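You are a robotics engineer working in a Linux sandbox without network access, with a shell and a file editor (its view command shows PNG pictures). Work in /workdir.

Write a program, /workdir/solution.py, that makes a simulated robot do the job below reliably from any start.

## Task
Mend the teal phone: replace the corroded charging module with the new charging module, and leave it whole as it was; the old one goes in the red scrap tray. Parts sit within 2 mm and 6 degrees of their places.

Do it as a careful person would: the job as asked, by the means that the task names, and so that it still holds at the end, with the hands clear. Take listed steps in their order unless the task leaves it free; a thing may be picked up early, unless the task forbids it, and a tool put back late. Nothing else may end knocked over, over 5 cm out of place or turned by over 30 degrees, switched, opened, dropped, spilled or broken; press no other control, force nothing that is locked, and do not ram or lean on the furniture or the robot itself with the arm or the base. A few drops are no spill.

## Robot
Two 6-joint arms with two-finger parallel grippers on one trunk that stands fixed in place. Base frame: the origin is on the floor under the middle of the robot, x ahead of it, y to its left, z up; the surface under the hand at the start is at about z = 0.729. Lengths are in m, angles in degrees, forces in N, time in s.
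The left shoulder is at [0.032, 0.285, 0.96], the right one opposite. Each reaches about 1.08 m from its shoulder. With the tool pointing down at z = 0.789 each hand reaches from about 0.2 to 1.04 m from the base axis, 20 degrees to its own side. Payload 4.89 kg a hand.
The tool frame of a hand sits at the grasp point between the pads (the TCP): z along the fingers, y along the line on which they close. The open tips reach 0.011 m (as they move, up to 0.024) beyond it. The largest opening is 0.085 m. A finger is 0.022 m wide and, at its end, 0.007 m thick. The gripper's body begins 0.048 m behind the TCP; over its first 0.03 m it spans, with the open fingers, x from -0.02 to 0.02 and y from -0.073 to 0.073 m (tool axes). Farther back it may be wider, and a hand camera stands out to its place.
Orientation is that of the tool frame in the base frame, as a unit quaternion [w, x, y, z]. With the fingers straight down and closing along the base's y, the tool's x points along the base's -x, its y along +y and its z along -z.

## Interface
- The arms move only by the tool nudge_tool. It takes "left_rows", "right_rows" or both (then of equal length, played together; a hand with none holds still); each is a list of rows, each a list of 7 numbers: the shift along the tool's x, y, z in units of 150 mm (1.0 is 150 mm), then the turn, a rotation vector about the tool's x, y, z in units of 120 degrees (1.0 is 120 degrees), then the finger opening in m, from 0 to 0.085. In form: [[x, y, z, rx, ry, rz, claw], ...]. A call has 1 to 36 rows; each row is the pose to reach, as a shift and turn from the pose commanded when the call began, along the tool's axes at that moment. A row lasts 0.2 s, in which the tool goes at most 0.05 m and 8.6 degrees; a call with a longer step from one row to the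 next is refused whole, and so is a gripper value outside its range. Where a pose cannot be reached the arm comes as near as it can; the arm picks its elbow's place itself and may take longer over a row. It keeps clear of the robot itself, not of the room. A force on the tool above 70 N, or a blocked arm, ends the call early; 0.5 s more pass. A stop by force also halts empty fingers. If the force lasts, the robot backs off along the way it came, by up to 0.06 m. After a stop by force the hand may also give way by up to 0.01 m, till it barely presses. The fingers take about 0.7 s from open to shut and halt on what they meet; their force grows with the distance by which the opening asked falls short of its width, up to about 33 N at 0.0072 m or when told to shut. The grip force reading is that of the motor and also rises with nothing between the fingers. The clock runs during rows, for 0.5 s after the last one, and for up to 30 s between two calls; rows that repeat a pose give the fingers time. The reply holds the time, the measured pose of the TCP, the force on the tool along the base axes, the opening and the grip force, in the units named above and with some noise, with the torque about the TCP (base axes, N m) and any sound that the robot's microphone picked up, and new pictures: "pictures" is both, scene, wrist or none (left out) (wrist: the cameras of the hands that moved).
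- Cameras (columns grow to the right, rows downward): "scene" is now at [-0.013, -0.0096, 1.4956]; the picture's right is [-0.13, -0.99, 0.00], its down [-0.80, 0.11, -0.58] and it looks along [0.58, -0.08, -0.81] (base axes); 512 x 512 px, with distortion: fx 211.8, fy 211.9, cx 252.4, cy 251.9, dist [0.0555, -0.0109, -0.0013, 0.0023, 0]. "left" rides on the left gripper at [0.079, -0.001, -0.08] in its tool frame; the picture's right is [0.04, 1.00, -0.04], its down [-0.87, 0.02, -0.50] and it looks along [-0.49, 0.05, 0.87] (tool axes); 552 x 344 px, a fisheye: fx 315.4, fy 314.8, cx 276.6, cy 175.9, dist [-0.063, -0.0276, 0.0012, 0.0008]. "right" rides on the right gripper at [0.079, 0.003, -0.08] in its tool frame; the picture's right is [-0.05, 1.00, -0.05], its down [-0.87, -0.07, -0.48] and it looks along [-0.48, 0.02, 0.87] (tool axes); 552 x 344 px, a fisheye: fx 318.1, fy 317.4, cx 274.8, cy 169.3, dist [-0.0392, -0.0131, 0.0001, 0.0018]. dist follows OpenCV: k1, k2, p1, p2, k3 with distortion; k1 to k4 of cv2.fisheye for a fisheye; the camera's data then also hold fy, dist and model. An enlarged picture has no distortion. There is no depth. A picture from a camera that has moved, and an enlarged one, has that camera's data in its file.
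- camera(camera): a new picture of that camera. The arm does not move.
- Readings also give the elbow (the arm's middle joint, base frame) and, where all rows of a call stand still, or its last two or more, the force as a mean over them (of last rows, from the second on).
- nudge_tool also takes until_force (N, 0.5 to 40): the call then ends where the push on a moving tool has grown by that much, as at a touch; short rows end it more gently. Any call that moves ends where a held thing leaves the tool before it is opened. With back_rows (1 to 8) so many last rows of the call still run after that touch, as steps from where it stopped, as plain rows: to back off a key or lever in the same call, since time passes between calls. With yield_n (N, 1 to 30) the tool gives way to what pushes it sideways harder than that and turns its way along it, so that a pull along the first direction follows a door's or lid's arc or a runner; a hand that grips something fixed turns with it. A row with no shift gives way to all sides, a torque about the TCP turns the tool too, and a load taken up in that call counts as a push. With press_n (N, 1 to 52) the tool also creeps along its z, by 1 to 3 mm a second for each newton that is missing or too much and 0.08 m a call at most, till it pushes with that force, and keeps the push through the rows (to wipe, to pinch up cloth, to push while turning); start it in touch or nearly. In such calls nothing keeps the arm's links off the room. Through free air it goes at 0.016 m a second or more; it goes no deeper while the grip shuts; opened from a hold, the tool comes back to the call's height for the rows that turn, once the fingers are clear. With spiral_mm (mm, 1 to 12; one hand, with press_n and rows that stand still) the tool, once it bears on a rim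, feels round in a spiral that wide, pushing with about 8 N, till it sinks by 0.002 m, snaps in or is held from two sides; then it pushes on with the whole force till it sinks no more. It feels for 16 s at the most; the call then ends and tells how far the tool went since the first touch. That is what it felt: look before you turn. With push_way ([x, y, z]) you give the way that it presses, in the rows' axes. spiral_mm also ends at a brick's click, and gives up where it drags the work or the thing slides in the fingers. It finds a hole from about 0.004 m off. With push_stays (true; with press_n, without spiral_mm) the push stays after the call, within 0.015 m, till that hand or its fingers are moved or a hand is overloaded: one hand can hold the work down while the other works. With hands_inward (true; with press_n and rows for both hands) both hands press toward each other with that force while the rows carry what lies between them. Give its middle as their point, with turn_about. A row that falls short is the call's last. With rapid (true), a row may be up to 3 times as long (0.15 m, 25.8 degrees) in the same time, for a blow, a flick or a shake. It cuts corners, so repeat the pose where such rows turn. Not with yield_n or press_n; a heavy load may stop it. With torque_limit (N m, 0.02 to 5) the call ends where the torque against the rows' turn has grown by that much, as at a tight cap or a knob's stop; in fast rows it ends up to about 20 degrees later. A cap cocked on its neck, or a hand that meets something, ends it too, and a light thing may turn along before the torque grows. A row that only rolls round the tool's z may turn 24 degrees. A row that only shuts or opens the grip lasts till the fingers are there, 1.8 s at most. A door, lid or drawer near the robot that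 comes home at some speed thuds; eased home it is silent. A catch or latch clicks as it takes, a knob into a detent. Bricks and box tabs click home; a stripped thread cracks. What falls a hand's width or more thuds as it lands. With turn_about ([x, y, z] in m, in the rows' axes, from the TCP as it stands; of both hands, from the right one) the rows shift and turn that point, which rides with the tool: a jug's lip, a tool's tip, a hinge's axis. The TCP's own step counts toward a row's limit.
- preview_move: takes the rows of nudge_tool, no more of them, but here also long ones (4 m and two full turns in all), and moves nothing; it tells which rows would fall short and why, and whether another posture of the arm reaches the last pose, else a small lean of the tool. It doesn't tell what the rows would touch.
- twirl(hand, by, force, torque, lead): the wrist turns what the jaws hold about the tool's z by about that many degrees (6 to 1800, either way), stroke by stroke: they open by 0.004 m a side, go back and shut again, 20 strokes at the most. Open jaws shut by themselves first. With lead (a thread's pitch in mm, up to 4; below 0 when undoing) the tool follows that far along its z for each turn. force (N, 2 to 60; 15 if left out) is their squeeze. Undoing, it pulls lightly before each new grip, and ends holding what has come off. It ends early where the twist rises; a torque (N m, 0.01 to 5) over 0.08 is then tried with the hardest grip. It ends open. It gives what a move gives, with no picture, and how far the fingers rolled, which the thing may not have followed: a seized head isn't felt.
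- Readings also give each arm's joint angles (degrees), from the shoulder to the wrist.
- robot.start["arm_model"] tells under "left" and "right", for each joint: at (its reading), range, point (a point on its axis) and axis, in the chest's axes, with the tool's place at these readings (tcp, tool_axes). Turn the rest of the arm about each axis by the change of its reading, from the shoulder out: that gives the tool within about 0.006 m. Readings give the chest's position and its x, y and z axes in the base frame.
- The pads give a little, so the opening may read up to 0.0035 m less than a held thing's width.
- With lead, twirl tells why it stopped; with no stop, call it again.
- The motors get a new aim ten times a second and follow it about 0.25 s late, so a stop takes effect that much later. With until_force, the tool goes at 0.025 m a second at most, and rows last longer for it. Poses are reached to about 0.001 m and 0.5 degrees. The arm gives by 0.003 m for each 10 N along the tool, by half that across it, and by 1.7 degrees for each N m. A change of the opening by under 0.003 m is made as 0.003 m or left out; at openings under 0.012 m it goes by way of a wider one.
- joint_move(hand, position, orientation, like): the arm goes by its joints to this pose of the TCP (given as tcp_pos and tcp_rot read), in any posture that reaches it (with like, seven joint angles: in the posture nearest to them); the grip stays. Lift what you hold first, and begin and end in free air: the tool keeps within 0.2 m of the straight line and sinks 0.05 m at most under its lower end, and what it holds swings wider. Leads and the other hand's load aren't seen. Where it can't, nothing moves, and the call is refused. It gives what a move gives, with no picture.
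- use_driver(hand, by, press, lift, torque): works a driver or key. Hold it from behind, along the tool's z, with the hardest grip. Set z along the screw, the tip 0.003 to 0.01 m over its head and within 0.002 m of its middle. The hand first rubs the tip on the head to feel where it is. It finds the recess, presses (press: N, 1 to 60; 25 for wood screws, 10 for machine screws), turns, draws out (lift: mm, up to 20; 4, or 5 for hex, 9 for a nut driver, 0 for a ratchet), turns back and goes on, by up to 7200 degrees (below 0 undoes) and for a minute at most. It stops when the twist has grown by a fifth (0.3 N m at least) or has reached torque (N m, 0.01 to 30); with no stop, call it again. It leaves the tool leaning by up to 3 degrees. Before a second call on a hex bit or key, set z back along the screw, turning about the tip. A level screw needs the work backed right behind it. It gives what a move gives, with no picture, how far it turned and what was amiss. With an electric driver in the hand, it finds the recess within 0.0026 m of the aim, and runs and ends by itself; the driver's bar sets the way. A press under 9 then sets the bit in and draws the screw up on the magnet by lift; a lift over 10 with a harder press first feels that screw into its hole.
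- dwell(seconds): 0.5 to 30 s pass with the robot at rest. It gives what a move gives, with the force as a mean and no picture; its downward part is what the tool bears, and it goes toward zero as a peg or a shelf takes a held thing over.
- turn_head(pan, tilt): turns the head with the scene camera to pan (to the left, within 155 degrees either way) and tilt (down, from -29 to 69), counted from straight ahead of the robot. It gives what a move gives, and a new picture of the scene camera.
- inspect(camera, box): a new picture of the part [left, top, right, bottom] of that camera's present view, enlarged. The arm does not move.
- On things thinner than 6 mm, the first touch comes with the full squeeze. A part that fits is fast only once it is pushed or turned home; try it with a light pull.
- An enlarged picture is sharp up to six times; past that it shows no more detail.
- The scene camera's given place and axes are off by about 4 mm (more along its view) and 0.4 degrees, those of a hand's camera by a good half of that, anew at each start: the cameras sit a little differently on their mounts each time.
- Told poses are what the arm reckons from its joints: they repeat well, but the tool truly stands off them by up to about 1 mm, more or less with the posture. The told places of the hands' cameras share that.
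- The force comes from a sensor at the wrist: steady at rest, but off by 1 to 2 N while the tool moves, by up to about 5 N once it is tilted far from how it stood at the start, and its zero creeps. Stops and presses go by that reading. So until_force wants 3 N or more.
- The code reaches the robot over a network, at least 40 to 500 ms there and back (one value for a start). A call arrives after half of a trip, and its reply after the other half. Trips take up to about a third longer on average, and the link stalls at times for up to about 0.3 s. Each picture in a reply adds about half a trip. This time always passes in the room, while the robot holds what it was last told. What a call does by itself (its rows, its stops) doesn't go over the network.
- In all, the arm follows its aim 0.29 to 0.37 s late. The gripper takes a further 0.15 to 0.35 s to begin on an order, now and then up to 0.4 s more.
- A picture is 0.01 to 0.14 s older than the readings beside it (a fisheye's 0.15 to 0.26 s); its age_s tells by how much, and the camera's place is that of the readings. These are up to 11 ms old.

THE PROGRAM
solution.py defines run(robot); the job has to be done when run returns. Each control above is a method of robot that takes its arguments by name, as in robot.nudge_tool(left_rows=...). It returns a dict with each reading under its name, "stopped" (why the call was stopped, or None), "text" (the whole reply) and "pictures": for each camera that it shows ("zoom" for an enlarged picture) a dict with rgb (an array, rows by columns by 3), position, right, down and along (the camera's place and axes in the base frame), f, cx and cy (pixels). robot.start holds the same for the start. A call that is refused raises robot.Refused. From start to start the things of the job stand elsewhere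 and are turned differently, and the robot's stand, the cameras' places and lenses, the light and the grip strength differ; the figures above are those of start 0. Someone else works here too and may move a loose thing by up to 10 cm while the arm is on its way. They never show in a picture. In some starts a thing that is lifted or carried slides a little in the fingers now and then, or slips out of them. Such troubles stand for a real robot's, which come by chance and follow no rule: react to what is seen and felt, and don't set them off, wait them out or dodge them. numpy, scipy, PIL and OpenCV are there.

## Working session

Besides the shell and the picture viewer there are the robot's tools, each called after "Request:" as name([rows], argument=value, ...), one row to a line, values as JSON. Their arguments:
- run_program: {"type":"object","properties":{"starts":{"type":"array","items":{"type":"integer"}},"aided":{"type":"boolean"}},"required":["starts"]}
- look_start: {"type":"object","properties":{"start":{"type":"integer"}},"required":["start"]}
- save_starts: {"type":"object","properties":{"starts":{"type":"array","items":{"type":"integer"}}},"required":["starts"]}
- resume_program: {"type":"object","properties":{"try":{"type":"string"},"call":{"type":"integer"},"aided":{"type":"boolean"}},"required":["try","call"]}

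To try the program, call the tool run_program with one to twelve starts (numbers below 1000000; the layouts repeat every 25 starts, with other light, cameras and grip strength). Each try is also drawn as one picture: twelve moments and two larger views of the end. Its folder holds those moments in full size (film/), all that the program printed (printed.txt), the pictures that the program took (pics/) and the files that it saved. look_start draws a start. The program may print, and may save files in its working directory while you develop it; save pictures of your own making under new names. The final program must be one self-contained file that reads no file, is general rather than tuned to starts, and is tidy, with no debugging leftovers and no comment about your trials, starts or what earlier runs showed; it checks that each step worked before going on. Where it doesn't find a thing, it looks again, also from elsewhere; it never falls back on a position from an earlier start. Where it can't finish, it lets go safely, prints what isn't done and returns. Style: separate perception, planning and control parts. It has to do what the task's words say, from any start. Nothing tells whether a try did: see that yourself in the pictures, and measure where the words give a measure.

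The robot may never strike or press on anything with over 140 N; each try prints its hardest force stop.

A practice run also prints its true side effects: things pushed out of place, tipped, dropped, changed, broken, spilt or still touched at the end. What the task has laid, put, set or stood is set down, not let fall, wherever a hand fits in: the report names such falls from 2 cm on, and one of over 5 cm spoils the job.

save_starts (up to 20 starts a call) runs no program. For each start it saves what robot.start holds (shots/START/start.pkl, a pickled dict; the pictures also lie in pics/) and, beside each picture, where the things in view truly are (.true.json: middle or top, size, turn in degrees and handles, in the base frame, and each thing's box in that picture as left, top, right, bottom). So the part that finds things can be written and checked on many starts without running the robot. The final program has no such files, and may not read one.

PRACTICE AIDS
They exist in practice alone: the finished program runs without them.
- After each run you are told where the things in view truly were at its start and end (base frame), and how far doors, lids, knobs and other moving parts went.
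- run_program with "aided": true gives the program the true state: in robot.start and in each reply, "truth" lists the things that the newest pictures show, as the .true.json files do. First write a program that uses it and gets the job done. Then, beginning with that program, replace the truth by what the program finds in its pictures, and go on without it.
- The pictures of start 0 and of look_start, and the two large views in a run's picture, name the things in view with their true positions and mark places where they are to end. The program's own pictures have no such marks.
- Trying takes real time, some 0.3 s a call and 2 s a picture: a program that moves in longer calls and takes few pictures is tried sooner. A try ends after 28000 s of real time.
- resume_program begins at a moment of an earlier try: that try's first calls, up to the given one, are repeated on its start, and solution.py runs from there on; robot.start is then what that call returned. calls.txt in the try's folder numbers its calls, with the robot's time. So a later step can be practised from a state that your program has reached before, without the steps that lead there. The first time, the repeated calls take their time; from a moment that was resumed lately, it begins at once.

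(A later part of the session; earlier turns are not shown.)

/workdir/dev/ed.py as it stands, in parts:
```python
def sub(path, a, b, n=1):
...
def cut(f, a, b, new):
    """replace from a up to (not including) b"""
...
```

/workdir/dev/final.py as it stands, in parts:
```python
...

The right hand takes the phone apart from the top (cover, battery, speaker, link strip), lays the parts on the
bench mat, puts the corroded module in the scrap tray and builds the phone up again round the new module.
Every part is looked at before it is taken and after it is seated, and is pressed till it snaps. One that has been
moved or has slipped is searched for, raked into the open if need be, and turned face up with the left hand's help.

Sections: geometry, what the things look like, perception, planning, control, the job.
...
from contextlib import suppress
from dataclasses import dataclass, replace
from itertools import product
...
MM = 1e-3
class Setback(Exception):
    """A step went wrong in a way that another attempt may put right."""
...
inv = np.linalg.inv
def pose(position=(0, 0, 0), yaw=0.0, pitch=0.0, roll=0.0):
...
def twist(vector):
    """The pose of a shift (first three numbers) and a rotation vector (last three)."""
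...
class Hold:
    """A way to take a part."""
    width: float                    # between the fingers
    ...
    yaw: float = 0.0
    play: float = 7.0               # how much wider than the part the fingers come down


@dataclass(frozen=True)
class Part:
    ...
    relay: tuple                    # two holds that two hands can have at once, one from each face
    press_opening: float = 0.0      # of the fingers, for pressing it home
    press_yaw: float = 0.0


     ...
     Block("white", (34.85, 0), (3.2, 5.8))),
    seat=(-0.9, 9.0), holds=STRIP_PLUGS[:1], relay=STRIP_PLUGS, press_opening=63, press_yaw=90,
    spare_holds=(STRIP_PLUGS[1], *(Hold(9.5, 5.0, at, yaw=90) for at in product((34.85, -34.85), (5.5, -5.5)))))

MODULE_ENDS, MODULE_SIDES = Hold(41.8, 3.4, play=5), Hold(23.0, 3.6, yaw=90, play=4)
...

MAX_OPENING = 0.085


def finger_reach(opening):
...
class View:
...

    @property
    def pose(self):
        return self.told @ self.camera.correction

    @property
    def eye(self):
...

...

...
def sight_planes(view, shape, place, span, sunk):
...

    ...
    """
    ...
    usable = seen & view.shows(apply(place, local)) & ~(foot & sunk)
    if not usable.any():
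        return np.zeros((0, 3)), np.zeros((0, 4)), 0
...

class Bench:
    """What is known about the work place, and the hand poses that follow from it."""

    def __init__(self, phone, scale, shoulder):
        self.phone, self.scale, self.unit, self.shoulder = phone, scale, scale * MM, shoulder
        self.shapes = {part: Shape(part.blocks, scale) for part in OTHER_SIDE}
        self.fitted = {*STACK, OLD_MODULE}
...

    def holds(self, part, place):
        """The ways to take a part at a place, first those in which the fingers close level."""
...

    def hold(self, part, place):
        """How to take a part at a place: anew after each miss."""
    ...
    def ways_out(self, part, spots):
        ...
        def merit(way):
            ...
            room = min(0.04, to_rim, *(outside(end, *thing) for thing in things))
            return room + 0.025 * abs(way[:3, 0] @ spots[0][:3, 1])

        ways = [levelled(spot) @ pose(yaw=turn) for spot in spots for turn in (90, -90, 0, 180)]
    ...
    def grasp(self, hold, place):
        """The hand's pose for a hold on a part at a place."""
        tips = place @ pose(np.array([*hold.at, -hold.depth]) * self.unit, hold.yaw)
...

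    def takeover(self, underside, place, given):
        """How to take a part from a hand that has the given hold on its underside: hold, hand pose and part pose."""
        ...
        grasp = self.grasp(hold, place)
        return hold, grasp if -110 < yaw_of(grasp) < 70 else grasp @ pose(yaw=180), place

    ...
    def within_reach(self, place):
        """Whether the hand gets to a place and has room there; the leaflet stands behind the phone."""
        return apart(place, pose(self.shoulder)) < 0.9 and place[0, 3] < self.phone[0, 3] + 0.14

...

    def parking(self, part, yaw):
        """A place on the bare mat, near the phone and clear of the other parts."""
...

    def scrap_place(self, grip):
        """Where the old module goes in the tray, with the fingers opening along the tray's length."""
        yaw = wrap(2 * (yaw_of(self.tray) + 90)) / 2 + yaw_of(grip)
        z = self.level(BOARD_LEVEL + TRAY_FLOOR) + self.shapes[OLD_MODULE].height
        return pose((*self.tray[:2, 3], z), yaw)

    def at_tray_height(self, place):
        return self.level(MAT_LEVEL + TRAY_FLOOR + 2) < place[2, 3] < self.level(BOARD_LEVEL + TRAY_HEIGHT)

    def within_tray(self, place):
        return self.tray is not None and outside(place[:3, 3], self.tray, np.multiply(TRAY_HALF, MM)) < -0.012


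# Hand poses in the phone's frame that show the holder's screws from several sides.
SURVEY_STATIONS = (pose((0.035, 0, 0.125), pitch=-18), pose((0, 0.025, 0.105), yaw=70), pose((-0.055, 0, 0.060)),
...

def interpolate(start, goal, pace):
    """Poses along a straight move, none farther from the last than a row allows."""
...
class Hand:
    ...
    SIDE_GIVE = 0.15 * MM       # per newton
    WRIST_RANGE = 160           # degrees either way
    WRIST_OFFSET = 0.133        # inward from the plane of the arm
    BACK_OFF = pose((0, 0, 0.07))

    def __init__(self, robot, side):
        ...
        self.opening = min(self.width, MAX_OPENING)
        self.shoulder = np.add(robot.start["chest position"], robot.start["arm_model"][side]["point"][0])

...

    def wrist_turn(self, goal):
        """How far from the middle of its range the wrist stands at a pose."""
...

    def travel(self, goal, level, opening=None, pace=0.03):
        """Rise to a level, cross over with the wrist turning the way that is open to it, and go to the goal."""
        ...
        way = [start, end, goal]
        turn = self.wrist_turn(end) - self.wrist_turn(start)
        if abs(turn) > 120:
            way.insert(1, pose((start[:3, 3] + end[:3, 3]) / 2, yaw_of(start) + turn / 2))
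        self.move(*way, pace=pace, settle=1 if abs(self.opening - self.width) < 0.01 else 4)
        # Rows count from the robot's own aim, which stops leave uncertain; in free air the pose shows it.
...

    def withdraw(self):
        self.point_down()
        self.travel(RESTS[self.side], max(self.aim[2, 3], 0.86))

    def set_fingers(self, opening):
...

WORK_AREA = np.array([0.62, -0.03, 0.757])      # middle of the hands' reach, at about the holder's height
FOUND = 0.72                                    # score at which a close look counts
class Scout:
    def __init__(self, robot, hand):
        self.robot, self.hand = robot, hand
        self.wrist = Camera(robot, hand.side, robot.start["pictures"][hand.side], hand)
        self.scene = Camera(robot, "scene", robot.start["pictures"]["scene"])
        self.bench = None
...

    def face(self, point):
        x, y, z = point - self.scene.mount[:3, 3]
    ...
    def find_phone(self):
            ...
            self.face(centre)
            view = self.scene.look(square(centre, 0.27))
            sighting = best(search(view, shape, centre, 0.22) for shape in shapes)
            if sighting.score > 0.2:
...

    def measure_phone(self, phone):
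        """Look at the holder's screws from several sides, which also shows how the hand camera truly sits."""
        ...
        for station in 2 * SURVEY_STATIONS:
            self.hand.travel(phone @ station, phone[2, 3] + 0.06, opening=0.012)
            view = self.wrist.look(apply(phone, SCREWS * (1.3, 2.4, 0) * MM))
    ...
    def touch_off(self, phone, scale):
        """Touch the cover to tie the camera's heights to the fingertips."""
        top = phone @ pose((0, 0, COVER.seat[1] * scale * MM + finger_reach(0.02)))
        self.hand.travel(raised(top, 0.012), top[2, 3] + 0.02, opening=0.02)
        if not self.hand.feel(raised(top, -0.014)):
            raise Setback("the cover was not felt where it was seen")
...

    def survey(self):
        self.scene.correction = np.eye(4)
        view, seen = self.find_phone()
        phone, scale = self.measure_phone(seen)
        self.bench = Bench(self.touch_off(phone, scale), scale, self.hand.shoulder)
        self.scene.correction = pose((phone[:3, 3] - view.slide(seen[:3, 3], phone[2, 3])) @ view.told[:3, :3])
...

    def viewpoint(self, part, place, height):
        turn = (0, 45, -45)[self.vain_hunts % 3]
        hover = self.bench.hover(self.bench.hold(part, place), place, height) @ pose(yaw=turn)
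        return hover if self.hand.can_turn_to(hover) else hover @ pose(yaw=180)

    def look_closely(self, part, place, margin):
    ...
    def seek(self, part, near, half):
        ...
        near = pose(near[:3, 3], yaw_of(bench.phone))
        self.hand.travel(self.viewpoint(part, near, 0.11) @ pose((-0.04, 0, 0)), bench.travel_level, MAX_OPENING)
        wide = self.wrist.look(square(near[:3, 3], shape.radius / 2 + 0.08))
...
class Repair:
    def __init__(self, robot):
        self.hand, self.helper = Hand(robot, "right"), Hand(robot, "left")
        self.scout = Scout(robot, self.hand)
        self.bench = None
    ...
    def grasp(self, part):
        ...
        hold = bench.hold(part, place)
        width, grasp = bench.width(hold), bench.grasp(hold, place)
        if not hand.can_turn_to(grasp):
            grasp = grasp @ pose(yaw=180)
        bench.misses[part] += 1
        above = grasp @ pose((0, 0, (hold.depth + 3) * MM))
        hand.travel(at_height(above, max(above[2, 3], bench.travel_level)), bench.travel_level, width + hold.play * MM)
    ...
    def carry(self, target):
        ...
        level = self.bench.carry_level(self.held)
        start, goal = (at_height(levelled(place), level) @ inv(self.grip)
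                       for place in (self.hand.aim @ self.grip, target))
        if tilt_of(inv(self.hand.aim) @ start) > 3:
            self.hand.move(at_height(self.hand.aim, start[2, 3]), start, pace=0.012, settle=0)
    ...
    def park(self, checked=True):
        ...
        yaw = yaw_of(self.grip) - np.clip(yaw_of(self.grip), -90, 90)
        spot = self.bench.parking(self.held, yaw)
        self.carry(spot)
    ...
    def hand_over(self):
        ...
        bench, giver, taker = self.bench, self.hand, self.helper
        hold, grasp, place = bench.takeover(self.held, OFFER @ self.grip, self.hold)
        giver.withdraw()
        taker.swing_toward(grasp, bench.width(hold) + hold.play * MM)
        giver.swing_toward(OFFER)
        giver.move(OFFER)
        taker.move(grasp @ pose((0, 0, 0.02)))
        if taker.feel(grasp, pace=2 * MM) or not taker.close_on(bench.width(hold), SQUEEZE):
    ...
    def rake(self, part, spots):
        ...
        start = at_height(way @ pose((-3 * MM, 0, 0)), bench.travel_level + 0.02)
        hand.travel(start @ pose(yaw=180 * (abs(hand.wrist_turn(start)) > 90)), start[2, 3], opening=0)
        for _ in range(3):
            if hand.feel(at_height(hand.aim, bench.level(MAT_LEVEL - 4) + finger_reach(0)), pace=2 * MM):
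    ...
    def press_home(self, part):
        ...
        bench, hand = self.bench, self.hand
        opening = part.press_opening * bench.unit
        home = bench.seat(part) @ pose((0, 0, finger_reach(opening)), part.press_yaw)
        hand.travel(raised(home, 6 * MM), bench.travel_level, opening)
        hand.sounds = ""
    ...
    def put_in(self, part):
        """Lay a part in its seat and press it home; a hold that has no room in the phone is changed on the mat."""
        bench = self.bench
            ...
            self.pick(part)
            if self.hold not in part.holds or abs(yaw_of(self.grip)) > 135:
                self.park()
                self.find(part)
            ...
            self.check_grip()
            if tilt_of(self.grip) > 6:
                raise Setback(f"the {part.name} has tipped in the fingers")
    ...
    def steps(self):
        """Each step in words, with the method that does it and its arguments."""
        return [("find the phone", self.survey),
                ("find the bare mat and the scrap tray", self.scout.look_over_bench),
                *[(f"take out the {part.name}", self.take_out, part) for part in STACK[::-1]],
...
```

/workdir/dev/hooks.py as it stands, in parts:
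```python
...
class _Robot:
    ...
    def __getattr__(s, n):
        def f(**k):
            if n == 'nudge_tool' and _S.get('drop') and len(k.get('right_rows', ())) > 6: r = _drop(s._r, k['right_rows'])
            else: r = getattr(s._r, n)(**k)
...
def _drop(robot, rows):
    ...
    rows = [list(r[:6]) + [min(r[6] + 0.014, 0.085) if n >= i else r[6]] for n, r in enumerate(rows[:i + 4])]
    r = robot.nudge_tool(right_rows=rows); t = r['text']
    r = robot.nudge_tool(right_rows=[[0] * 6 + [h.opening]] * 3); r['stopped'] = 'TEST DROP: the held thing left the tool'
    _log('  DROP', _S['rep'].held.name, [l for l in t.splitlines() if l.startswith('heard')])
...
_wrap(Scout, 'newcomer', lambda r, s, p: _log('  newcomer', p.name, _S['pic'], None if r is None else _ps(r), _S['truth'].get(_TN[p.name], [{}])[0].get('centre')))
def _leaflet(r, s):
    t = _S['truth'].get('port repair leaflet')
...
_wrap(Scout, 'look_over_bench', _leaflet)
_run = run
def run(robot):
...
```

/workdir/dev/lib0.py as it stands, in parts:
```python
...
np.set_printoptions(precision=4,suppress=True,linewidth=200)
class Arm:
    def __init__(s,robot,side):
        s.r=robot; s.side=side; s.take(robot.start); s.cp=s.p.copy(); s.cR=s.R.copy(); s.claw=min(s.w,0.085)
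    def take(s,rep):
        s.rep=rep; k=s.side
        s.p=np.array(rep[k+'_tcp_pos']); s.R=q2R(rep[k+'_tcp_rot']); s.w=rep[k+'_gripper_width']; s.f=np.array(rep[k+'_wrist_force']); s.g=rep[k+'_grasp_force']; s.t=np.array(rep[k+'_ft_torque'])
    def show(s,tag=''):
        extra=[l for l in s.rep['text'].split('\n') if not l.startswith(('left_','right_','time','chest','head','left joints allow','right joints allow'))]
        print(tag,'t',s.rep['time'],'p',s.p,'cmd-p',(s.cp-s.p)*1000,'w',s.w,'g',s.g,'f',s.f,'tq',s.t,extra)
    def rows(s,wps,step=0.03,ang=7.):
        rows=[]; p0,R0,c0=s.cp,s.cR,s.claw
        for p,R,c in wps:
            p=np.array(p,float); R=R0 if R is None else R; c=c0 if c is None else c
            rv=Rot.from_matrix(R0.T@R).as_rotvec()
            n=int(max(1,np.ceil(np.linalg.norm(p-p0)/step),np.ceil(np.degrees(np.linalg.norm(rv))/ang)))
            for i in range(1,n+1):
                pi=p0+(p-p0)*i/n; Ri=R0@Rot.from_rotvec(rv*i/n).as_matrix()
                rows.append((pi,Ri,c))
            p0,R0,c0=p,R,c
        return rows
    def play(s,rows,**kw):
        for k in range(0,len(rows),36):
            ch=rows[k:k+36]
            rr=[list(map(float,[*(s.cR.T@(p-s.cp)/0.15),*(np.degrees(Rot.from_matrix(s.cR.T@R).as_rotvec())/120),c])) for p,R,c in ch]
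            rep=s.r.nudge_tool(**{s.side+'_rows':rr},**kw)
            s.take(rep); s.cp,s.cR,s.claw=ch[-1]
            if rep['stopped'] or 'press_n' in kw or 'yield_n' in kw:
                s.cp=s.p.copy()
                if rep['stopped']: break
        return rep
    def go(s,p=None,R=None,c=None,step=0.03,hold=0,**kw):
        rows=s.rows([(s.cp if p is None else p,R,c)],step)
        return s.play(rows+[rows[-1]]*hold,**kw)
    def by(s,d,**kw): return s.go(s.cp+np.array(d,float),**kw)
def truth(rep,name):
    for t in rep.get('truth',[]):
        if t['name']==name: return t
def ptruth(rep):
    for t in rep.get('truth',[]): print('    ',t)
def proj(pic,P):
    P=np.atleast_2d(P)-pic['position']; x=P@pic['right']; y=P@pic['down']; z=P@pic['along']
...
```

View /tmp/o.png

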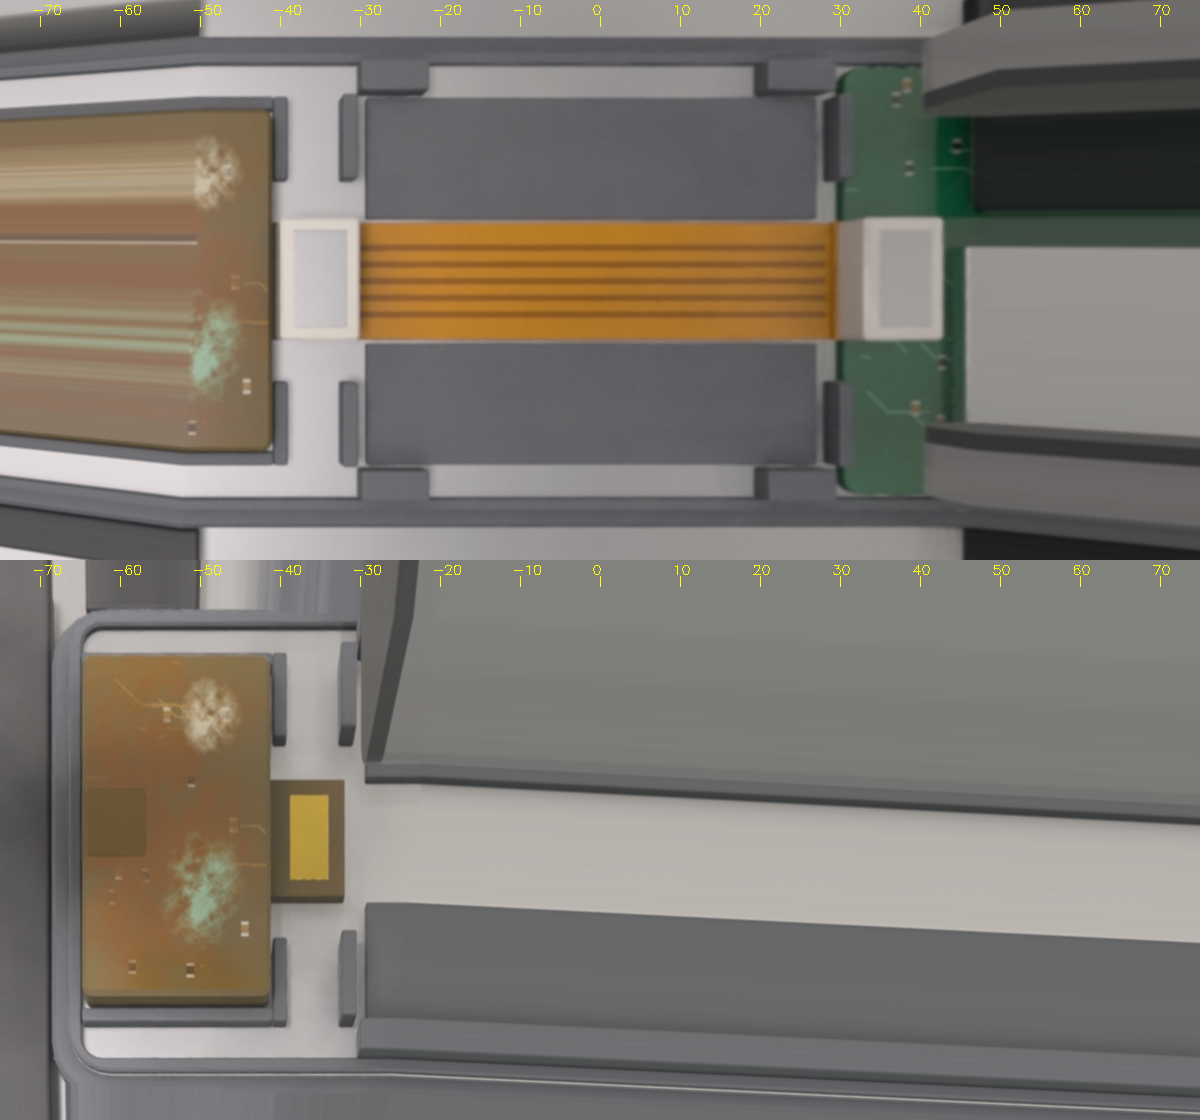

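```bash
cd /workdir && cat > /tmp/e.py <<'E'
from ed import sub, cut
# ---- model
sub('m', 'from dataclasses import dataclass, replace', 'from dataclasses import dataclass, field, replace')
sub('m', '''The right hand takes the phone apart from the top (cover, battery, speaker, link strip), lays the parts on the
bench mat, puts the corroded module in the scrap tray and builds the phone up again round the new module.
Every part is looked at before it is taken and after it is seated, and is pressed till it snaps. One that has been
moved or has slipped is searched for, raked into the open if need be, and turned face up with the left hand's help.
''', '''The hand that has to stretch less takes the phone apart from the top (cover, battery, speaker, link strip), lays the
parts on the bench mat, puts the corroded module in the scrap tray and builds the phone up again round the new one.
Every part is looked at before it is taken and after it is seated, and is pressed till it snaps. One that has been
moved or has slipped is searched for, raked into the open if need be, and turned face up with the other hand's help.
''')
sub('m', '''    """A way to take a part."""''', '''    """A way to take a part or, without depth, to press on it."""''')
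sub('m', '''    play: float = 7.0               # how much wider than the part the fingers come down
''', '''    play: float = 7.0               # how much wider than the part the fingers come down
    lean: float = field(default=0.0, compare=False)     # round the line on which the fingers close, to reach farther
''')
sub('m', '''    press_opening: float = 0.0      # of the fingers, for pressing it home
    press_yaw: float = 0.0
''', '''    presses: tuple = (Hold(0, 0),)  # the ways to press it home
''')
sub('m', '''    seat=(-0.9, 9.0), holds=STRIP_PLUGS[:1], relay=STRIP_PLUGS, press_opening=63, press_yaw=90,
    spare_holds=(STRIP_PLUGS[1], *(Hold(9.5, 5.0, at, yaw=90) for at in product((34.85, -34.85), (5.5, -5.5)))))
''', '''    seat=(-0.9, 9.0), holds=(STRIP_PLUGS[0], replace(STRIP_PLUGS[1], at=(-28, 0))), relay=STRIP_PLUGS,
    spare_holds=tuple(Hold(9.5, 5.0, at, yaw=90) for at in product((34.85, -34.85), (5.5, -5.5))),
    presses=(Hold(63, 0, yaw=90), Hold(0, 0, (-34.85, 0))))
''')
sub('m', '''MAX_OPENING = 0.085
''', '''MAX_OPENING = 0.085
FINGER_WIDTH = 0.022
''')
# ---- planning
sub('p', '''class Bench:
    """What is known about the work place, and the hand poses that follow from it."""

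    def __init__(self, phone, scale, shoulder):
        self.phone, self.scale, self.unit, self.shoulder = phone, scale, scale * MM, shoulder
''', '''class Arm:
    """Where an arm can put its hand."""

    SPAN = 0.80                 # from shoulder to wrist, with the elbow still a little bent
    WRIST_LENGTH = 0.10         # in the plane of the arm, square to the hand
    WRIST_OFFSET = 0.133        # inward from that plane
    HAND_LENGTH = 0.242
    WRIST_RANGE = 160           # degrees either way

    def __init__(self, shoulder):
        self.shoulder = shoulder

    def own(self, place):
        """A pose that is given for the right arm, mirrored if this is the left."""
        mirror = np.diag([1, -np.sign(self.shoulder[1]), 1, 1])
        return mirror @ place @ mirror

    def stretch(self, points):
        return np.linalg.norm(points[..., :2] - self.shoulder[:2], axis=-1)

    def strain(self, phone, tray):
        """How far the job makes the arm stretch; over the tray the hand may lean much more than in the phone."""
        return max(self.stretch(phone[:3, 3]), self.stretch(tray[:3, 3]) - 0.09)

    def heading(self, point):
        """The way that the arm points when its hand is over a point."""
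        x, y, _ = point - self.shoulder
        outward = np.arcsin(min(self.WRIST_OFFSET / np.hypot(x, y), 1)) * np.sign(self.shoulder[1])
        return np.degrees(np.arctan2(y, x) + outward)

    def wrist_turn(self, hand):
        """How far from the middle of its range the wrist stands at a pose of the hand."""
        return wrap(yaw_of(hand) - self.heading(hand[:3, 3]))

    def turned_to(self, hand):
        """A pose of the hand, or its like with the fingers swapped if the wrist does not turn so far."""
        return hand if abs(self.wrist_turn(hand)) < self.WRIST_RANGE else hand @ pose(yaw=180)

    def reaches(self, hand):
        top = hand @ pose((0, 0, self.HAND_LENGTH))
        (back, out), (upright, up) = (inv(pose(self.shoulder, self.heading(top[:3, 3]))) @ top)[::2, 2:]
        wrist = (out, up) - np.array([upright, -back]) * self.WRIST_LENGTH / np.hypot(upright, back)
        return np.linalg.norm(wrist) < self.SPAN

    def leant(self, hand, z):
        """A pose of the hand, tipped back over an edge at height z under it till the arm reaches."""
        edge = pose((*hand[:2, 3], z), self.heading(hand[:3, 3])) @ pose((-0.025, 0, 0))
        poses = [edge @ pose(pitch=-lean) @ inv(edge) @ hand for lean in range(0, 37, 2)]
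        return next(filter(self.reaches, poses), poses[-1])


class Bench:
    """What is known about the work place, and the hand poses that follow from it."""

    def __init__(self, phone, scale, arm):
        self.phone, self.scale, self.unit, self.arm = phone, scale, scale * MM, arm
''')
cut('p', '    def holds(self, part, place):', '    def hold(self, part, place):', '''    def leant(self, hold, *places):
        """A hold with the least lean at which the arm reaches it at some places, or else at the first; or None."""
        for lean in sorted(range(-24, 25, 2), key=abs):
            if all(self.arm.reaches(self.grasp(replace(hold, lean=lean), place)) for place in places):
                return replace(hold, lean=lean)
        return self.leant(hold, places[0]) if places[1:] else None

    def reachable(self, holds, *places):
        """Those of some holds that the arm reaches, the nearly upright ones first."""
        return sorted(filter(None, (self.leant(hold, *places) for hold in holds)), key=lambda h: max(abs(h.lean), 4))

    def holds(self, part, place):
        """The ways to take a part at a place, first those in which the fingers close level."""
        holds = self.reachable(part.holds, place, self.seat(part) if part in UNDERSIDES else place)
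        if not self.lies_in_seat(part, place):
            holds += self.reachable(part.spare_holds, place)
        return sorted(holds or part.holds, key=lambda hold: max(abs((place @ pose(yaw=hold.yaw))[2, 1]), 0.15))

    def touch(self, part, presses):
        """The hand's pose and opening at which its fingertips meet a fitted part in one of some ways."""
        press = (self.reachable(presses, self.seat(part)) or presses)[0]
        return self.grasp(press, self.seat(part)), self.width(press)

''')
sub('p', '''            return room + 0.025 * abs(way[:3, 0] @ spots[0][:3, 1])
''', '''            return room + 0.025 * abs(way[:3, 0] @ spots[0][:3, 1]) - max(self.arm.stretch(end), UPRIGHT_REACH)
''')
cut('p', '''        """The hand's pose for a hold on a part at a place."""''', '    def takeover(', '''        """The hand's pose for a hold on a part at a place; what leaning fingertips have below its top is centred."""
        slope, depth = np.radians(hold.lean), hold.depth * self.unit
        below = min(FINGER_WIDTH, depth / max(abs(np.tan(slope)), 1e-9))
        side = np.sign(hold.lean) / 2
        tips = place @ pose(np.array([*hold.at, -hold.depth]) * self.unit, hold.yaw)
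        corner = tips @ pose((-side * below, 0, 0), pitch=-hold.lean)
        return corner @ pose((side * FINGER_WIDTH, 0, finger_reach(self.width(hold))))

''')
sub('p', '-110 < yaw_of(grasp) < 70', '-110 < yaw_of(self.arm.own(grasp)) < 70')
sub('p', 'return apart(place, pose(self.shoulder)) < 0.9 and', 'return self.arm.stretch(place[:3, 3]) < LEANING_REACH and')
cut('p', '    def parking(self, part, yaw):', '        if not usable.any():', '''    def parking(self, part, yaw, arm):
        """A place on the bare mat for an arm to lay a part, near the phone and clear of the other parts."""
        points = self.mat_points
        needed = self.shapes[part].radius + 0.025
        room = np.min([self.mat_room] + [self.room_beside(place, self.shapes[other].radius + 0.005)
                                         for other, place in self.places.items() if other != part], axis=0)
        stretches = np.array([self.arm.stretch(points), arm.stretch(points)])
        cost = np.linalg.norm(points[:, :2] - self.phone[:2, 3], axis=1) + 0.2 * stretches.mean(0)
        usable = (room > needed) & (points[:, 0] < self.phone[0, 3])
        usable &= (stretches.min(0) > 0.35) & (stretches.max(0) < UPRIGHT_REACH - 0.05)
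''')
cut('p', '    def scrap_place(self, grip):', '    def at_tray_height(', '''    def scrap_place(self, grip):
        """Where the old module goes in the tray, with the fingers opening along the tray's length.

        A hand that has to lean turns its camera outward instead, where it stays high and looks down into the tray.
        """
        middle = np.r_[self.tray[:2, 3], self.level(BOARD_LEVEL + TRAY_FLOOR) + self.shapes[OLD_MODULE].height]
        yaw = wrap(2 * (yaw_of(self.tray) + 90)) / 2
        if self.arm.stretch(middle) > UPRIGHT_REACH:
            yaw = self.arm.heading(middle) + 145
        return self.arm.leant(pose(middle, yaw + yaw_of(grip)) @ inv(grip), middle[2]) @ grip

''')
cut('p', '# Hand poses in the phone', 'def interpolate(', '''UPRIGHT_REACH = 0.90        # from the shoulder, seen from above
LEANING_REACH = 1.08
RAKE_STROKE = 0.035

# Hand poses in the phone's frame that show the holder's screws from several sides.
SURVEY_STATIONS = (pose((0.035, 0, 0.125), pitch=-18), pose((0, 0.025, 0.105), yaw=85), pose((-0.055, 0, 0.060)),
                   pose((0, -0.025, 0.105), yaw=-85), pose((0.100, 0, 0.065)))

# Poses of the right hand; those of the left are their mirror images.
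REST = pose((0.44, -0.31, 1.20))                            # clear of the other arm and of the head camera's view
STANDBY = pose((0.58, -0.30, 1.00))                         # while the other hand gets ready to take a part
OFFER = pose((0.50, -0.02, 0.99), yaw=45, pitch=-70)        # holding the part out to it


''')
# ---- control
sub('c', '''    WRIST_RANGE = 160           # degrees either way
    WRIST_OFFSET = 0.133        # inward from the plane of the arm
''', '')
sub('c', '''self.shoulder = np.add(robot.start["chest position"], robot.start["arm_model"][side]["point"][0])''',
 '''self.arm = Arm(np.add(robot.start["chest position"], robot.start["arm_model"][side]["point"][0]))''')
cut('c', '    def wrist_turn(self, goal):', '    def travel(', '')
sub('c', '''        turn = self.wrist_turn(end) - self.wrist_turn(start)
        if abs(turn) > 120:
            way.insert(1, pose((start[:3, 3] + end[:3, 3]) / 2, yaw_of(start) + turn / 2))
''', '''        turn = self.arm.wrist_turn(end) - self.arm.wrist_turn(start)
        if abs(turn) > 120:
            first, second = start @ pose(yaw=turn / 2), end @ pose(yaw=-turn / 2)
            way.insert(1, first @ twist(untwist(inv(first) @ second) / 2))
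''')
sub('c', '''    def withdraw(self):
        self.point_down()
        self.travel(RESTS[self.side], max(self.aim[2, 3], 0.86))
''', '''    def withdraw(self, to=REST):
        self.point_down()
        self.travel(self.arm.own(to), 0.86)
''')
# ---- scout
sub('s', 'WORK_AREA = np.array([0.62, -0.03, 0.757])      #', 'WORK_AREA = np.array([0.70, 0.0, 0.757])        #')
sub('s', '''    def __init__(self, robot, hand):
        self.robot, self.hand = robot, hand
        self.wrist = Camera(robot, hand.side, robot.start["pictures"][hand.side], hand)
''', '''    def __init__(self, robot, hands):
        self.robot, self.hand = robot, hands[0]
        self.wrists = {hand: Camera(robot, hand.side, robot.start["pictures"][hand.side], hand) for hand in hands}
''')
sub('s', '''    def face(self, point):''', '''    @property
    def wrist(self):
        return self.wrists[self.hand]

    def face(self, point):''')
sub('s', '''square(centre, 0.27))
            sighting = best(search(view, shape, centre, 0.22) for shape in shapes)''', '''square(centre, 0.31))
            sighting = best(search(view, shape, centre, 0.25) for shape in shapes)''')
sub('s', '''    def measure_phone(self, phone):''', '''    def glance(self):
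        """Where the head camera sees the phone and the tray."""
        self.bench = Bench(self.find_phone()[1], 1.0, self.hand.arm)
        self.look_over_bench()
        return self.bench.phone, self.bench.tray

    def measure_phone(self, phone):''')
sub('s', 'self.hand.travel(phone @ station, phone[2, 3] + 0.06, opening=0.012)', 'self.hand.travel(self.hand.arm.leant(phone @ station, phone[2, 3]), phone[2, 3] + 0.06, opening=0.012)')
sub('s', '''        top = phone @ pose((0, 0, COVER.seat[1] * scale * MM + finger_reach(0.02)))
        self.hand.travel(raised(top, 0.012), top[2, 3] + 0.02, opening=0.02)
''', '''        top, opening = Bench(phone, scale, self.hand.arm).touch(COVER, (Hold(20, 0), Hold(20, 0, (-50, 0))))
        self.hand.travel(raised(top, 0.012), top[2, 3] + 0.02, opening)
''')
sub('s', 'scale, self.hand.shoulder)', 'scale, self.hand.arm)')
sub('s', '''    def viewpoint(self, part, place, height):
        turn = (0, 45, -45)[self.vain_hunts % 3]
        hover = self.bench.hover(self.bench.hold(part, place), place, height) @ pose(yaw=turn)
        return hover if self.hand.can_turn_to(hover) else hover @ pose(yaw=180)
''', '''    def viewpoint(self, part, place, height, back=0.0):
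        arm, turn = self.hand.arm, (0, 45, -45)[self.vain_hunts % 3]
        hover = self.bench.hover(self.bench.hold(part, place), place, height) @ pose(yaw=turn)
        return arm.leant(arm.turned_to(hover) @ pose((-back, 0, 0)), place[2, 3])
''')
sub('s', 'self.viewpoint(part, near, 0.11) @ pose((-0.04, 0, 0))', 'self.viewpoint(part, near, 0.11, back=0.04)')
# ---- job
sub('j', 'Scout(robot, self.hand)', 'Scout(robot, (self.hand, self.helper))')
sub('j', '''        width, grasp = bench.width(hold), bench.grasp(hold, place)
        if not hand.can_turn_to(grasp):
            grasp = grasp @ pose(yaw=180)
        bench.misses[part] += 1
''', '''        width, grasp = bench.width(hold), hand.arm.turned_to(bench.grasp(hold, place))
        bench.misses[part] += 1
        if not hand.arm.reaches(grasp):
            raise Setback(f"the {part.name} is out of reach")
''')
sub('j', '''        start, goal = (at_height(levelled(place), level) @ inv(self.grip)
                       for place in (self.hand.aim @ self.grip, target))
''', '''        start, goal = (at_height(place, level) @ inv(self.grip)
                       for place in (levelled(self.hand.aim @ self.grip), target))
''')
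sub('j', 'self.bench.parking(self.held, yaw)', 'self.bench.parking(self.held, yaw, self.hand.arm)')
sub('j', '''        hold, grasp, place = bench.takeover(self.held, OFFER @ self.grip, self.hold)
        giver.withdraw()
''', '''        offer = giver.arm.own(OFFER)
        hold, grasp, place = bench.takeover(self.held, offer @ self.grip, self.hold)
        giver.withdraw(STANDBY)
''')
sub('j', '''        giver.swing_toward(OFFER)
        giver.move(OFFER)
''', '''        giver.swing_toward(offer)
        giver.move(offer)
''')
sub('j', '''        hand.travel(start @ pose(yaw=180 * (abs(hand.wrist_turn(start)) > 90)), start[2, 3], opening=0)
''', '''        start = hand.arm.leant(start @ pose(yaw=180 * (abs(hand.arm.wrist_turn(start)) > 90)), bench.travel_level)
        hand.travel(start, start[2, 3], opening=0)
''')
sub('j', '''        opening = part.press_opening * bench.unit
        home = bench.seat(part) @ pose((0, 0, finger_reach(opening)), part.press_yaw)
''', '''        home, opening = bench.touch(part, part.presses)
''')
sub('j', '''    def survey(self):
        self.helper.withdraw()
''', '''    def choose_hand(self):
        self.helper.withdraw()
        phone, tray = self.scout.glance()
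        self.hand, self.helper = sorted((self.hand, self.helper), key=lambda hand: hand.arm.strain(phone, tray))
        self.scout.hand = self.hand

    def survey(self):
''')
sub('j', '''            if self.hold not in part.holds or abs(yaw_of(self.grip)) > 135:
''', '''            reached = self.hand.arm.reaches(bench.grasp(self.hold, bench.seat(part)))
            if self.hold not in part.holds or abs(yaw_of(self.grip)) > 135 or not reached:
''')
sub('j', 'if tilt_of(self.grip) > 6:', 'if abs(tilt_of(self.grip) - abs(self.hold.lean)) > 6:')
sub('j', '''a hold that has no room in the phone is changed on the mat''', '''a hold that will not do in the phone is changed on the mat''')
sub('j', '''        return [("find the phone", self.survey),
                ("find the bare mat and the scrap tray", self.scout.look_over_bench),''', '''        return [("find the phone and the scrap tray", self.choose_hand),
                ("measure the phone", self.survey),
                ("find the bare mat", self.scout.look_over_bench),''')
E
PYTHONPATH=dev python3 /tmp/e.py; grep -n "field" src/*.py | head -20; cat build.sh; cat dev/resume_tail.py; cat dev/pic.py
```

```text
src/1_model.py:14:from dataclasses import dataclass, field, replace
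src/1_model.py:162:    lean: float = field(default=0.0, compare=False)     # round the line on which the fingers close, to reach farther
src/2_perception.py:135:    field = ((along_x + 1j * along_y) ** 2).sum(2)
src/2_perception.py:136:    return field / ((along_x ** 2 + along_y ** 2).sum(2) + 0.04 ** 2)
src/2_perception.py:144:    field = edge_directions(rgb) * view.shows(grid)
src/2_perception.py:145:    size = [fft.next_fast_len(n) for n in field.shape]
src/2_perception.py:146:    spectrum = fft.fft2(field.astype(np.complex64), size)
#!/bin/bash
# build.sh [dev [drop chance]]
cd /workdir; cat src/[1-6]_*.py > solution.py; cp solution.py dev/final.py
[ "$1" = dev ] && cat dev/hooks.py >> solution.py
[ -n "$2" ] && printf '\n_DROPS = %s\n' $2 >> solution.py
python3 -c "import solution" 
import base64 as _b64, zlib as _zl
_sts = _pk.loads(_zl.decompress(_b64.b64decode(_STATE))); _st = {}; _init0 = Repair.__init__; _steps0 = Repair.steps
def _init(s, robot):
    _st.update(min(_sts, key=lambda x: abs(x['time'] - robot.start['time'])))
    robot.start = dict(robot.start, pictures=_st['lens'], arm_model=robot.start.get('arm_model') or {'right': {'point': [[0.06, -0.42, 0]]}, 'left': {'point': [[0.06, 0.42, 0]]}})
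    _init0(s, robot); P = {p.name: p for p in OTHER_SIDE}; sc = s.scout
    b = s.bench = sc.bench = Bench(_st['phone'], _st['scale'], s.hand.shoulder)
    b.places = {P[k]: v for k, v in _st['places'].items()}; b.fitted = {P[k] for k in _st['fitted']}; b.tray = _st['tray']; b.mat_points, b.mat_room = (x.astype(float) for x in _st['mat'])
    sc.wrist.correction = _st['corr']; sc.wrist.balance, sc.scene.balance = _st['bal']; sc.wrist.mount, sc.scene.mount = _st['mount']
    sc.scene.correction = _st['scorr']; sc.first_view = View(_st['first'], sc.scene)
    s.held = P.get(_st['held']); s.grip = _st['grip']; s.hold = _st['hold'] and Hold(**_st['hold']); s.hand.aim = _st['aim']; s.hand.opening = _st['opening']; s.hand.loaded = bool(s.held)
Repair.__init__ = _init
Repair.steps = lambda s: _steps0(s)[_st['step']:][:_NSTEPS]
"""pic.py cols scale run:id ... -> /tmp/o.png"""
import sys,glob; sys.path.insert(0,'/workdir')
from mont import mont
fs=[]
for a in sys.argv[3:]:
    r,i=a.split(':'); z=sorted(glob.glob('/workdir/runs/%s/pics/*zoom.png'%r),key=lambda f:int(f.split('/')[-1].split('_')[0])); fs.append(z[int(i)-1])
mont(fs,'/tmp/o.png',int(sys.argv[1]),float(sys.argv[2]))
```

```bash
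cd /workdir && cat > /tmp/e.py <<'E'
from ed import sub, cut
sub('v', '''    field = ((along_x + 1j * along_y) ** 2).sum(2)
    return field /''', '''    edges = ((along_x + 1j * along_y) ** 2).sum(2)
    return edges /''')
sub('v', '''    field = edge_directions(rgb) * view.shows(grid)
    size = [fft.next_fast_len(n) for n in field.shape]
    spectrum = fft.fft2(field.astype''', '''    edges = edge_directions(rgb) * view.shows(grid)
    size = [fft.next_fast_len(n) for n in edges.shape]
    spectrum = fft.fft2(edges.astype''')
sub('h', "len(k.get('right_rows', ())) > 6: r = _drop(s._r, k['right_rows'])", "len(k.get(_S['rep'].hand.side + '_rows', ())) > 6: r = _drop(s._r, k[_S['rep'].hand.side + '_rows'])")
sub('h', "r = robot.nudge_tool(right_rows=rows)", "r = robot.nudge_tool(**{h.side + '_rows': rows})")
sub('h', "r = robot.nudge_tool(right_rows=[[0] * 6 + [h.opening]] * 3)", "r = robot.nudge_tool(**{h.side + '_rows': [[0] * 6 + [h.opening]] * 3})")
cut('h', 'def _leaflet(r, s):', '_run = run', '''_FORCE = {}      # phone x in cm -> (side, how far the phone is made to seem)
def _chosen(r, s):
    p = s.scout.bench.phone[:3, 3]; key = min(_FORCE, key=lambda k: np.hypot(*(np.array(k) - p[:2])), default=None)
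    if key is not None and np.hypot(*(np.array(key) - p[:2])) < 0.03:
        side, far = _FORCE[key]
        if s.hand.side != side: s.hand, s.helper = s.helper, s.hand; s.scout.hand = s.hand
        if far:
            d = far - s.hand.arm.stretch(np.array(key)); Arm.SPAN -= d; globals()['UPRIGHT_REACH'] -= d
    _log('  hand', s.hand.side, 'phone %.3f tray %.3f span %.3f' % (s.hand.arm.stretch(p), s.hand.arm.stretch(s.scout.bench.tray[:3, 3]), Arm.SPAN))
_wrap(Repair, 'choose_hand', _chosen)
_wrap(Repair, 'grasp', lambda r, s, p: _log('  hold', s.hold))
''')
E
PYTHONPATH=dev python3 /tmp/e.py; sed -i 's/s.hand.shoulder/s.hand.arm/' dev/resume_tail.py; ./build.sh dev; cat > /tmp/k.py <<'E'
import sys; sys.path.insert(0,'/workdir/dev')
from kin import *
rng=np.random.default_rng(0)
for side in ('right','left'):
    arm=m.Arm(np.add(st['chest position'],AM[side]['point'][0])); q0=np.array(AM[side]['at'])
    bad=[]
    for i in range(3000):
        el=rng.uniform(4,45); sh=rng.uniform(60,90)
        q=np.array([rng.uniform(0,40),sh,0,el,sh+el-rng.uniform(-10,36),rng.uniform(70,110),rng.uniform(-160,160)])
        T=fk(side,q); bad.append((el,arm.reaches(T),m.tilt_of(T)))
    bad=np.array(bad); print(side,'least elbow reached',bad[bad[:,1]>0,0].min().round(1),'most not',bad[bad[:,1]==0,0].max().round(1),bad[:,2].max().round())
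    q=follow(side,q0,arm.own(m.REST)); print(fk(side,q,True)[1].round(2).tolist())
    q=follow(side,q,arm.own(m.STANDBY),m.levelled(arm.own(m.OFFER)@m.Hand.BACK_OFF),arm.own(m.OFFER))
    for d in (0.88,0.9,0.92,0.95,1.0,1.03,1.06):
        H=m.pose(np.r_[arm.shoulder[:2]+d*np.array([0.866,-0.5*np.sign(arm.shoulder[1])]),0.765]); L=arm.leant(H,0.74); print(d,round(m.tilt_of(L)),arm.reaches(L),end='; ')
    print()
    b=m.Bench(m.pose((0.868,0.13,0.752),-4),0.97,arm)
    for p in (*m.STACK,m.NEW_MODULE,m.OLD_MODULE): print(' ',p.name,[(h.at,h.yaw,h.lean) for h in b.holds(p,b.seat(p))],[(h.at,h.yaw,h.lean) for h in b.reachable(p.presses,b.seat(p))])
import time; t=time.time(); b.holds(m.BATTERY,m.pose((1.2,0,0.75))); print(time.time()-t)
E
python3 /tmp/k.py
```

```text
right least elbow reached 23.5 most not 23.5 40.0
right [ -4. -15.   0.  95.  79.  90.  -4.] low z 1.342
  max step [1. 3. 0. 2. 2. 0. 1.] q5 range 90.0 90.0
[[0.06, -0.42, 0.96], [0.07, -0.28, 0.96], [0.07, -0.28, 0.96], [-0.05, -0.41, 1.37], [0.33, -0.43, 1.44], [0.34, -0.3, 1.44], [0.44, -0.31, 1.34]]
right [ -2.   7.   0. 104. 111.  90.  -2.] low z 1.142
right [ 27.   6.   0. 103. 109.  90. -18.] low z 1.156
right [ 19.  24.   0. 136. 228.  66.  -9.] low z 0.98
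  max step [ 2.  8.  0.  5. 16.  3.  3.] q5 range 66.0 90.0
0.88 0 True; 0.9 0 True; 0.92 4 True; 0.95 10 True; 1.0 22 True; 1.03 30 True; 1.06 36 False; 
  link strip [((-28, 0), 0.0, 16)] [((-34.85, 0), 0.0, 16)]
  speaker box [((0, 0), 0.0, 10)] [((0, 0), 0.0, 12)]
  battery [((0, 0), 0.0, 22)] [((0, 0), 0.0, 24)]
  back cover [((0, 0), 0.0, 22)] [((0, 0), 0.0, 24)]
  new module [((0, 0), 0.0, 10), ((0, 0), 90, 12)] [((0, 0), 0.0, 12)]
  corroded module [((0, 0), 0.0, 10), ((0, 0), 90, 12)] [((0, 0), 0.0, 12)]
left least elbow reached 23.6 most not 23.7 40.0
left [ -4. -15.   0.  95.  79.  90.  -4.] low z 1.342
  max step [2. 2. 0. 1. 2. 0. 2.] q5 range 90.0 90.0
[[0.06, 0.42, 0.96], [0.07, 0.28, 0.96], [0.07, 0.28, 0.96], [-0.05, 0.41, 1.37], [0.33, 0.43, 1.44], [0.34, 0.3, 1.44], [0.44, 0.31, 1.34]]
left [ -2.   7.   0. 104. 111.  90.  -2.] low z 1.142
left [ 27.   6.   0. 103. 109.  90. -18.] low z 1.156
left [ 19.  24.   0. 136. 228.  66.  -9.] low z 0.98
  max step [ 2.  7.  0.  5. 16.  3.  3.] q5 range 66.0 90.0
0.88 0 True; 0.9 0 True; 0.92 4 True; 0.95 10 True; 1.0 22 True; 1.03 30 True; 1.06 36 False; 
  link strip [((31, 0), 0.0, 0), ((-28, 0), 0.0, 0)] [((0, 0), 90, 0), ((-34.85, 0), 0.0, 0)]
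  speaker box [((0, 0), 0.0, 0)] [((0, 0), 0.0, 0)]
  battery [((0, 0), 0.0, 0)] [((0, 0), 0.0, 0)]
  back cover [((0, 0), 0.0, 0)] [((0, 0), 0.0, 0)]
  new module [((0, 0), 0.0, 0), ((0, 0), 90, 0)] [((0, 0), 0.0, 0)]
  corroded module [((0, 0), 90, 0), ((0, 0), 0.0, 0)] [((0, 0), 0.0, 0)]
0.020883560180664062
```

```bash
cd /workdir && ./build.sh dev && echo "
_FORCE = {(0.61,0.039):('right',0.945),(0.656,0.053):('right',0.925),(0.69,0.018):('right',0.96)}" >> solution.py
```

```text
(no output)
```

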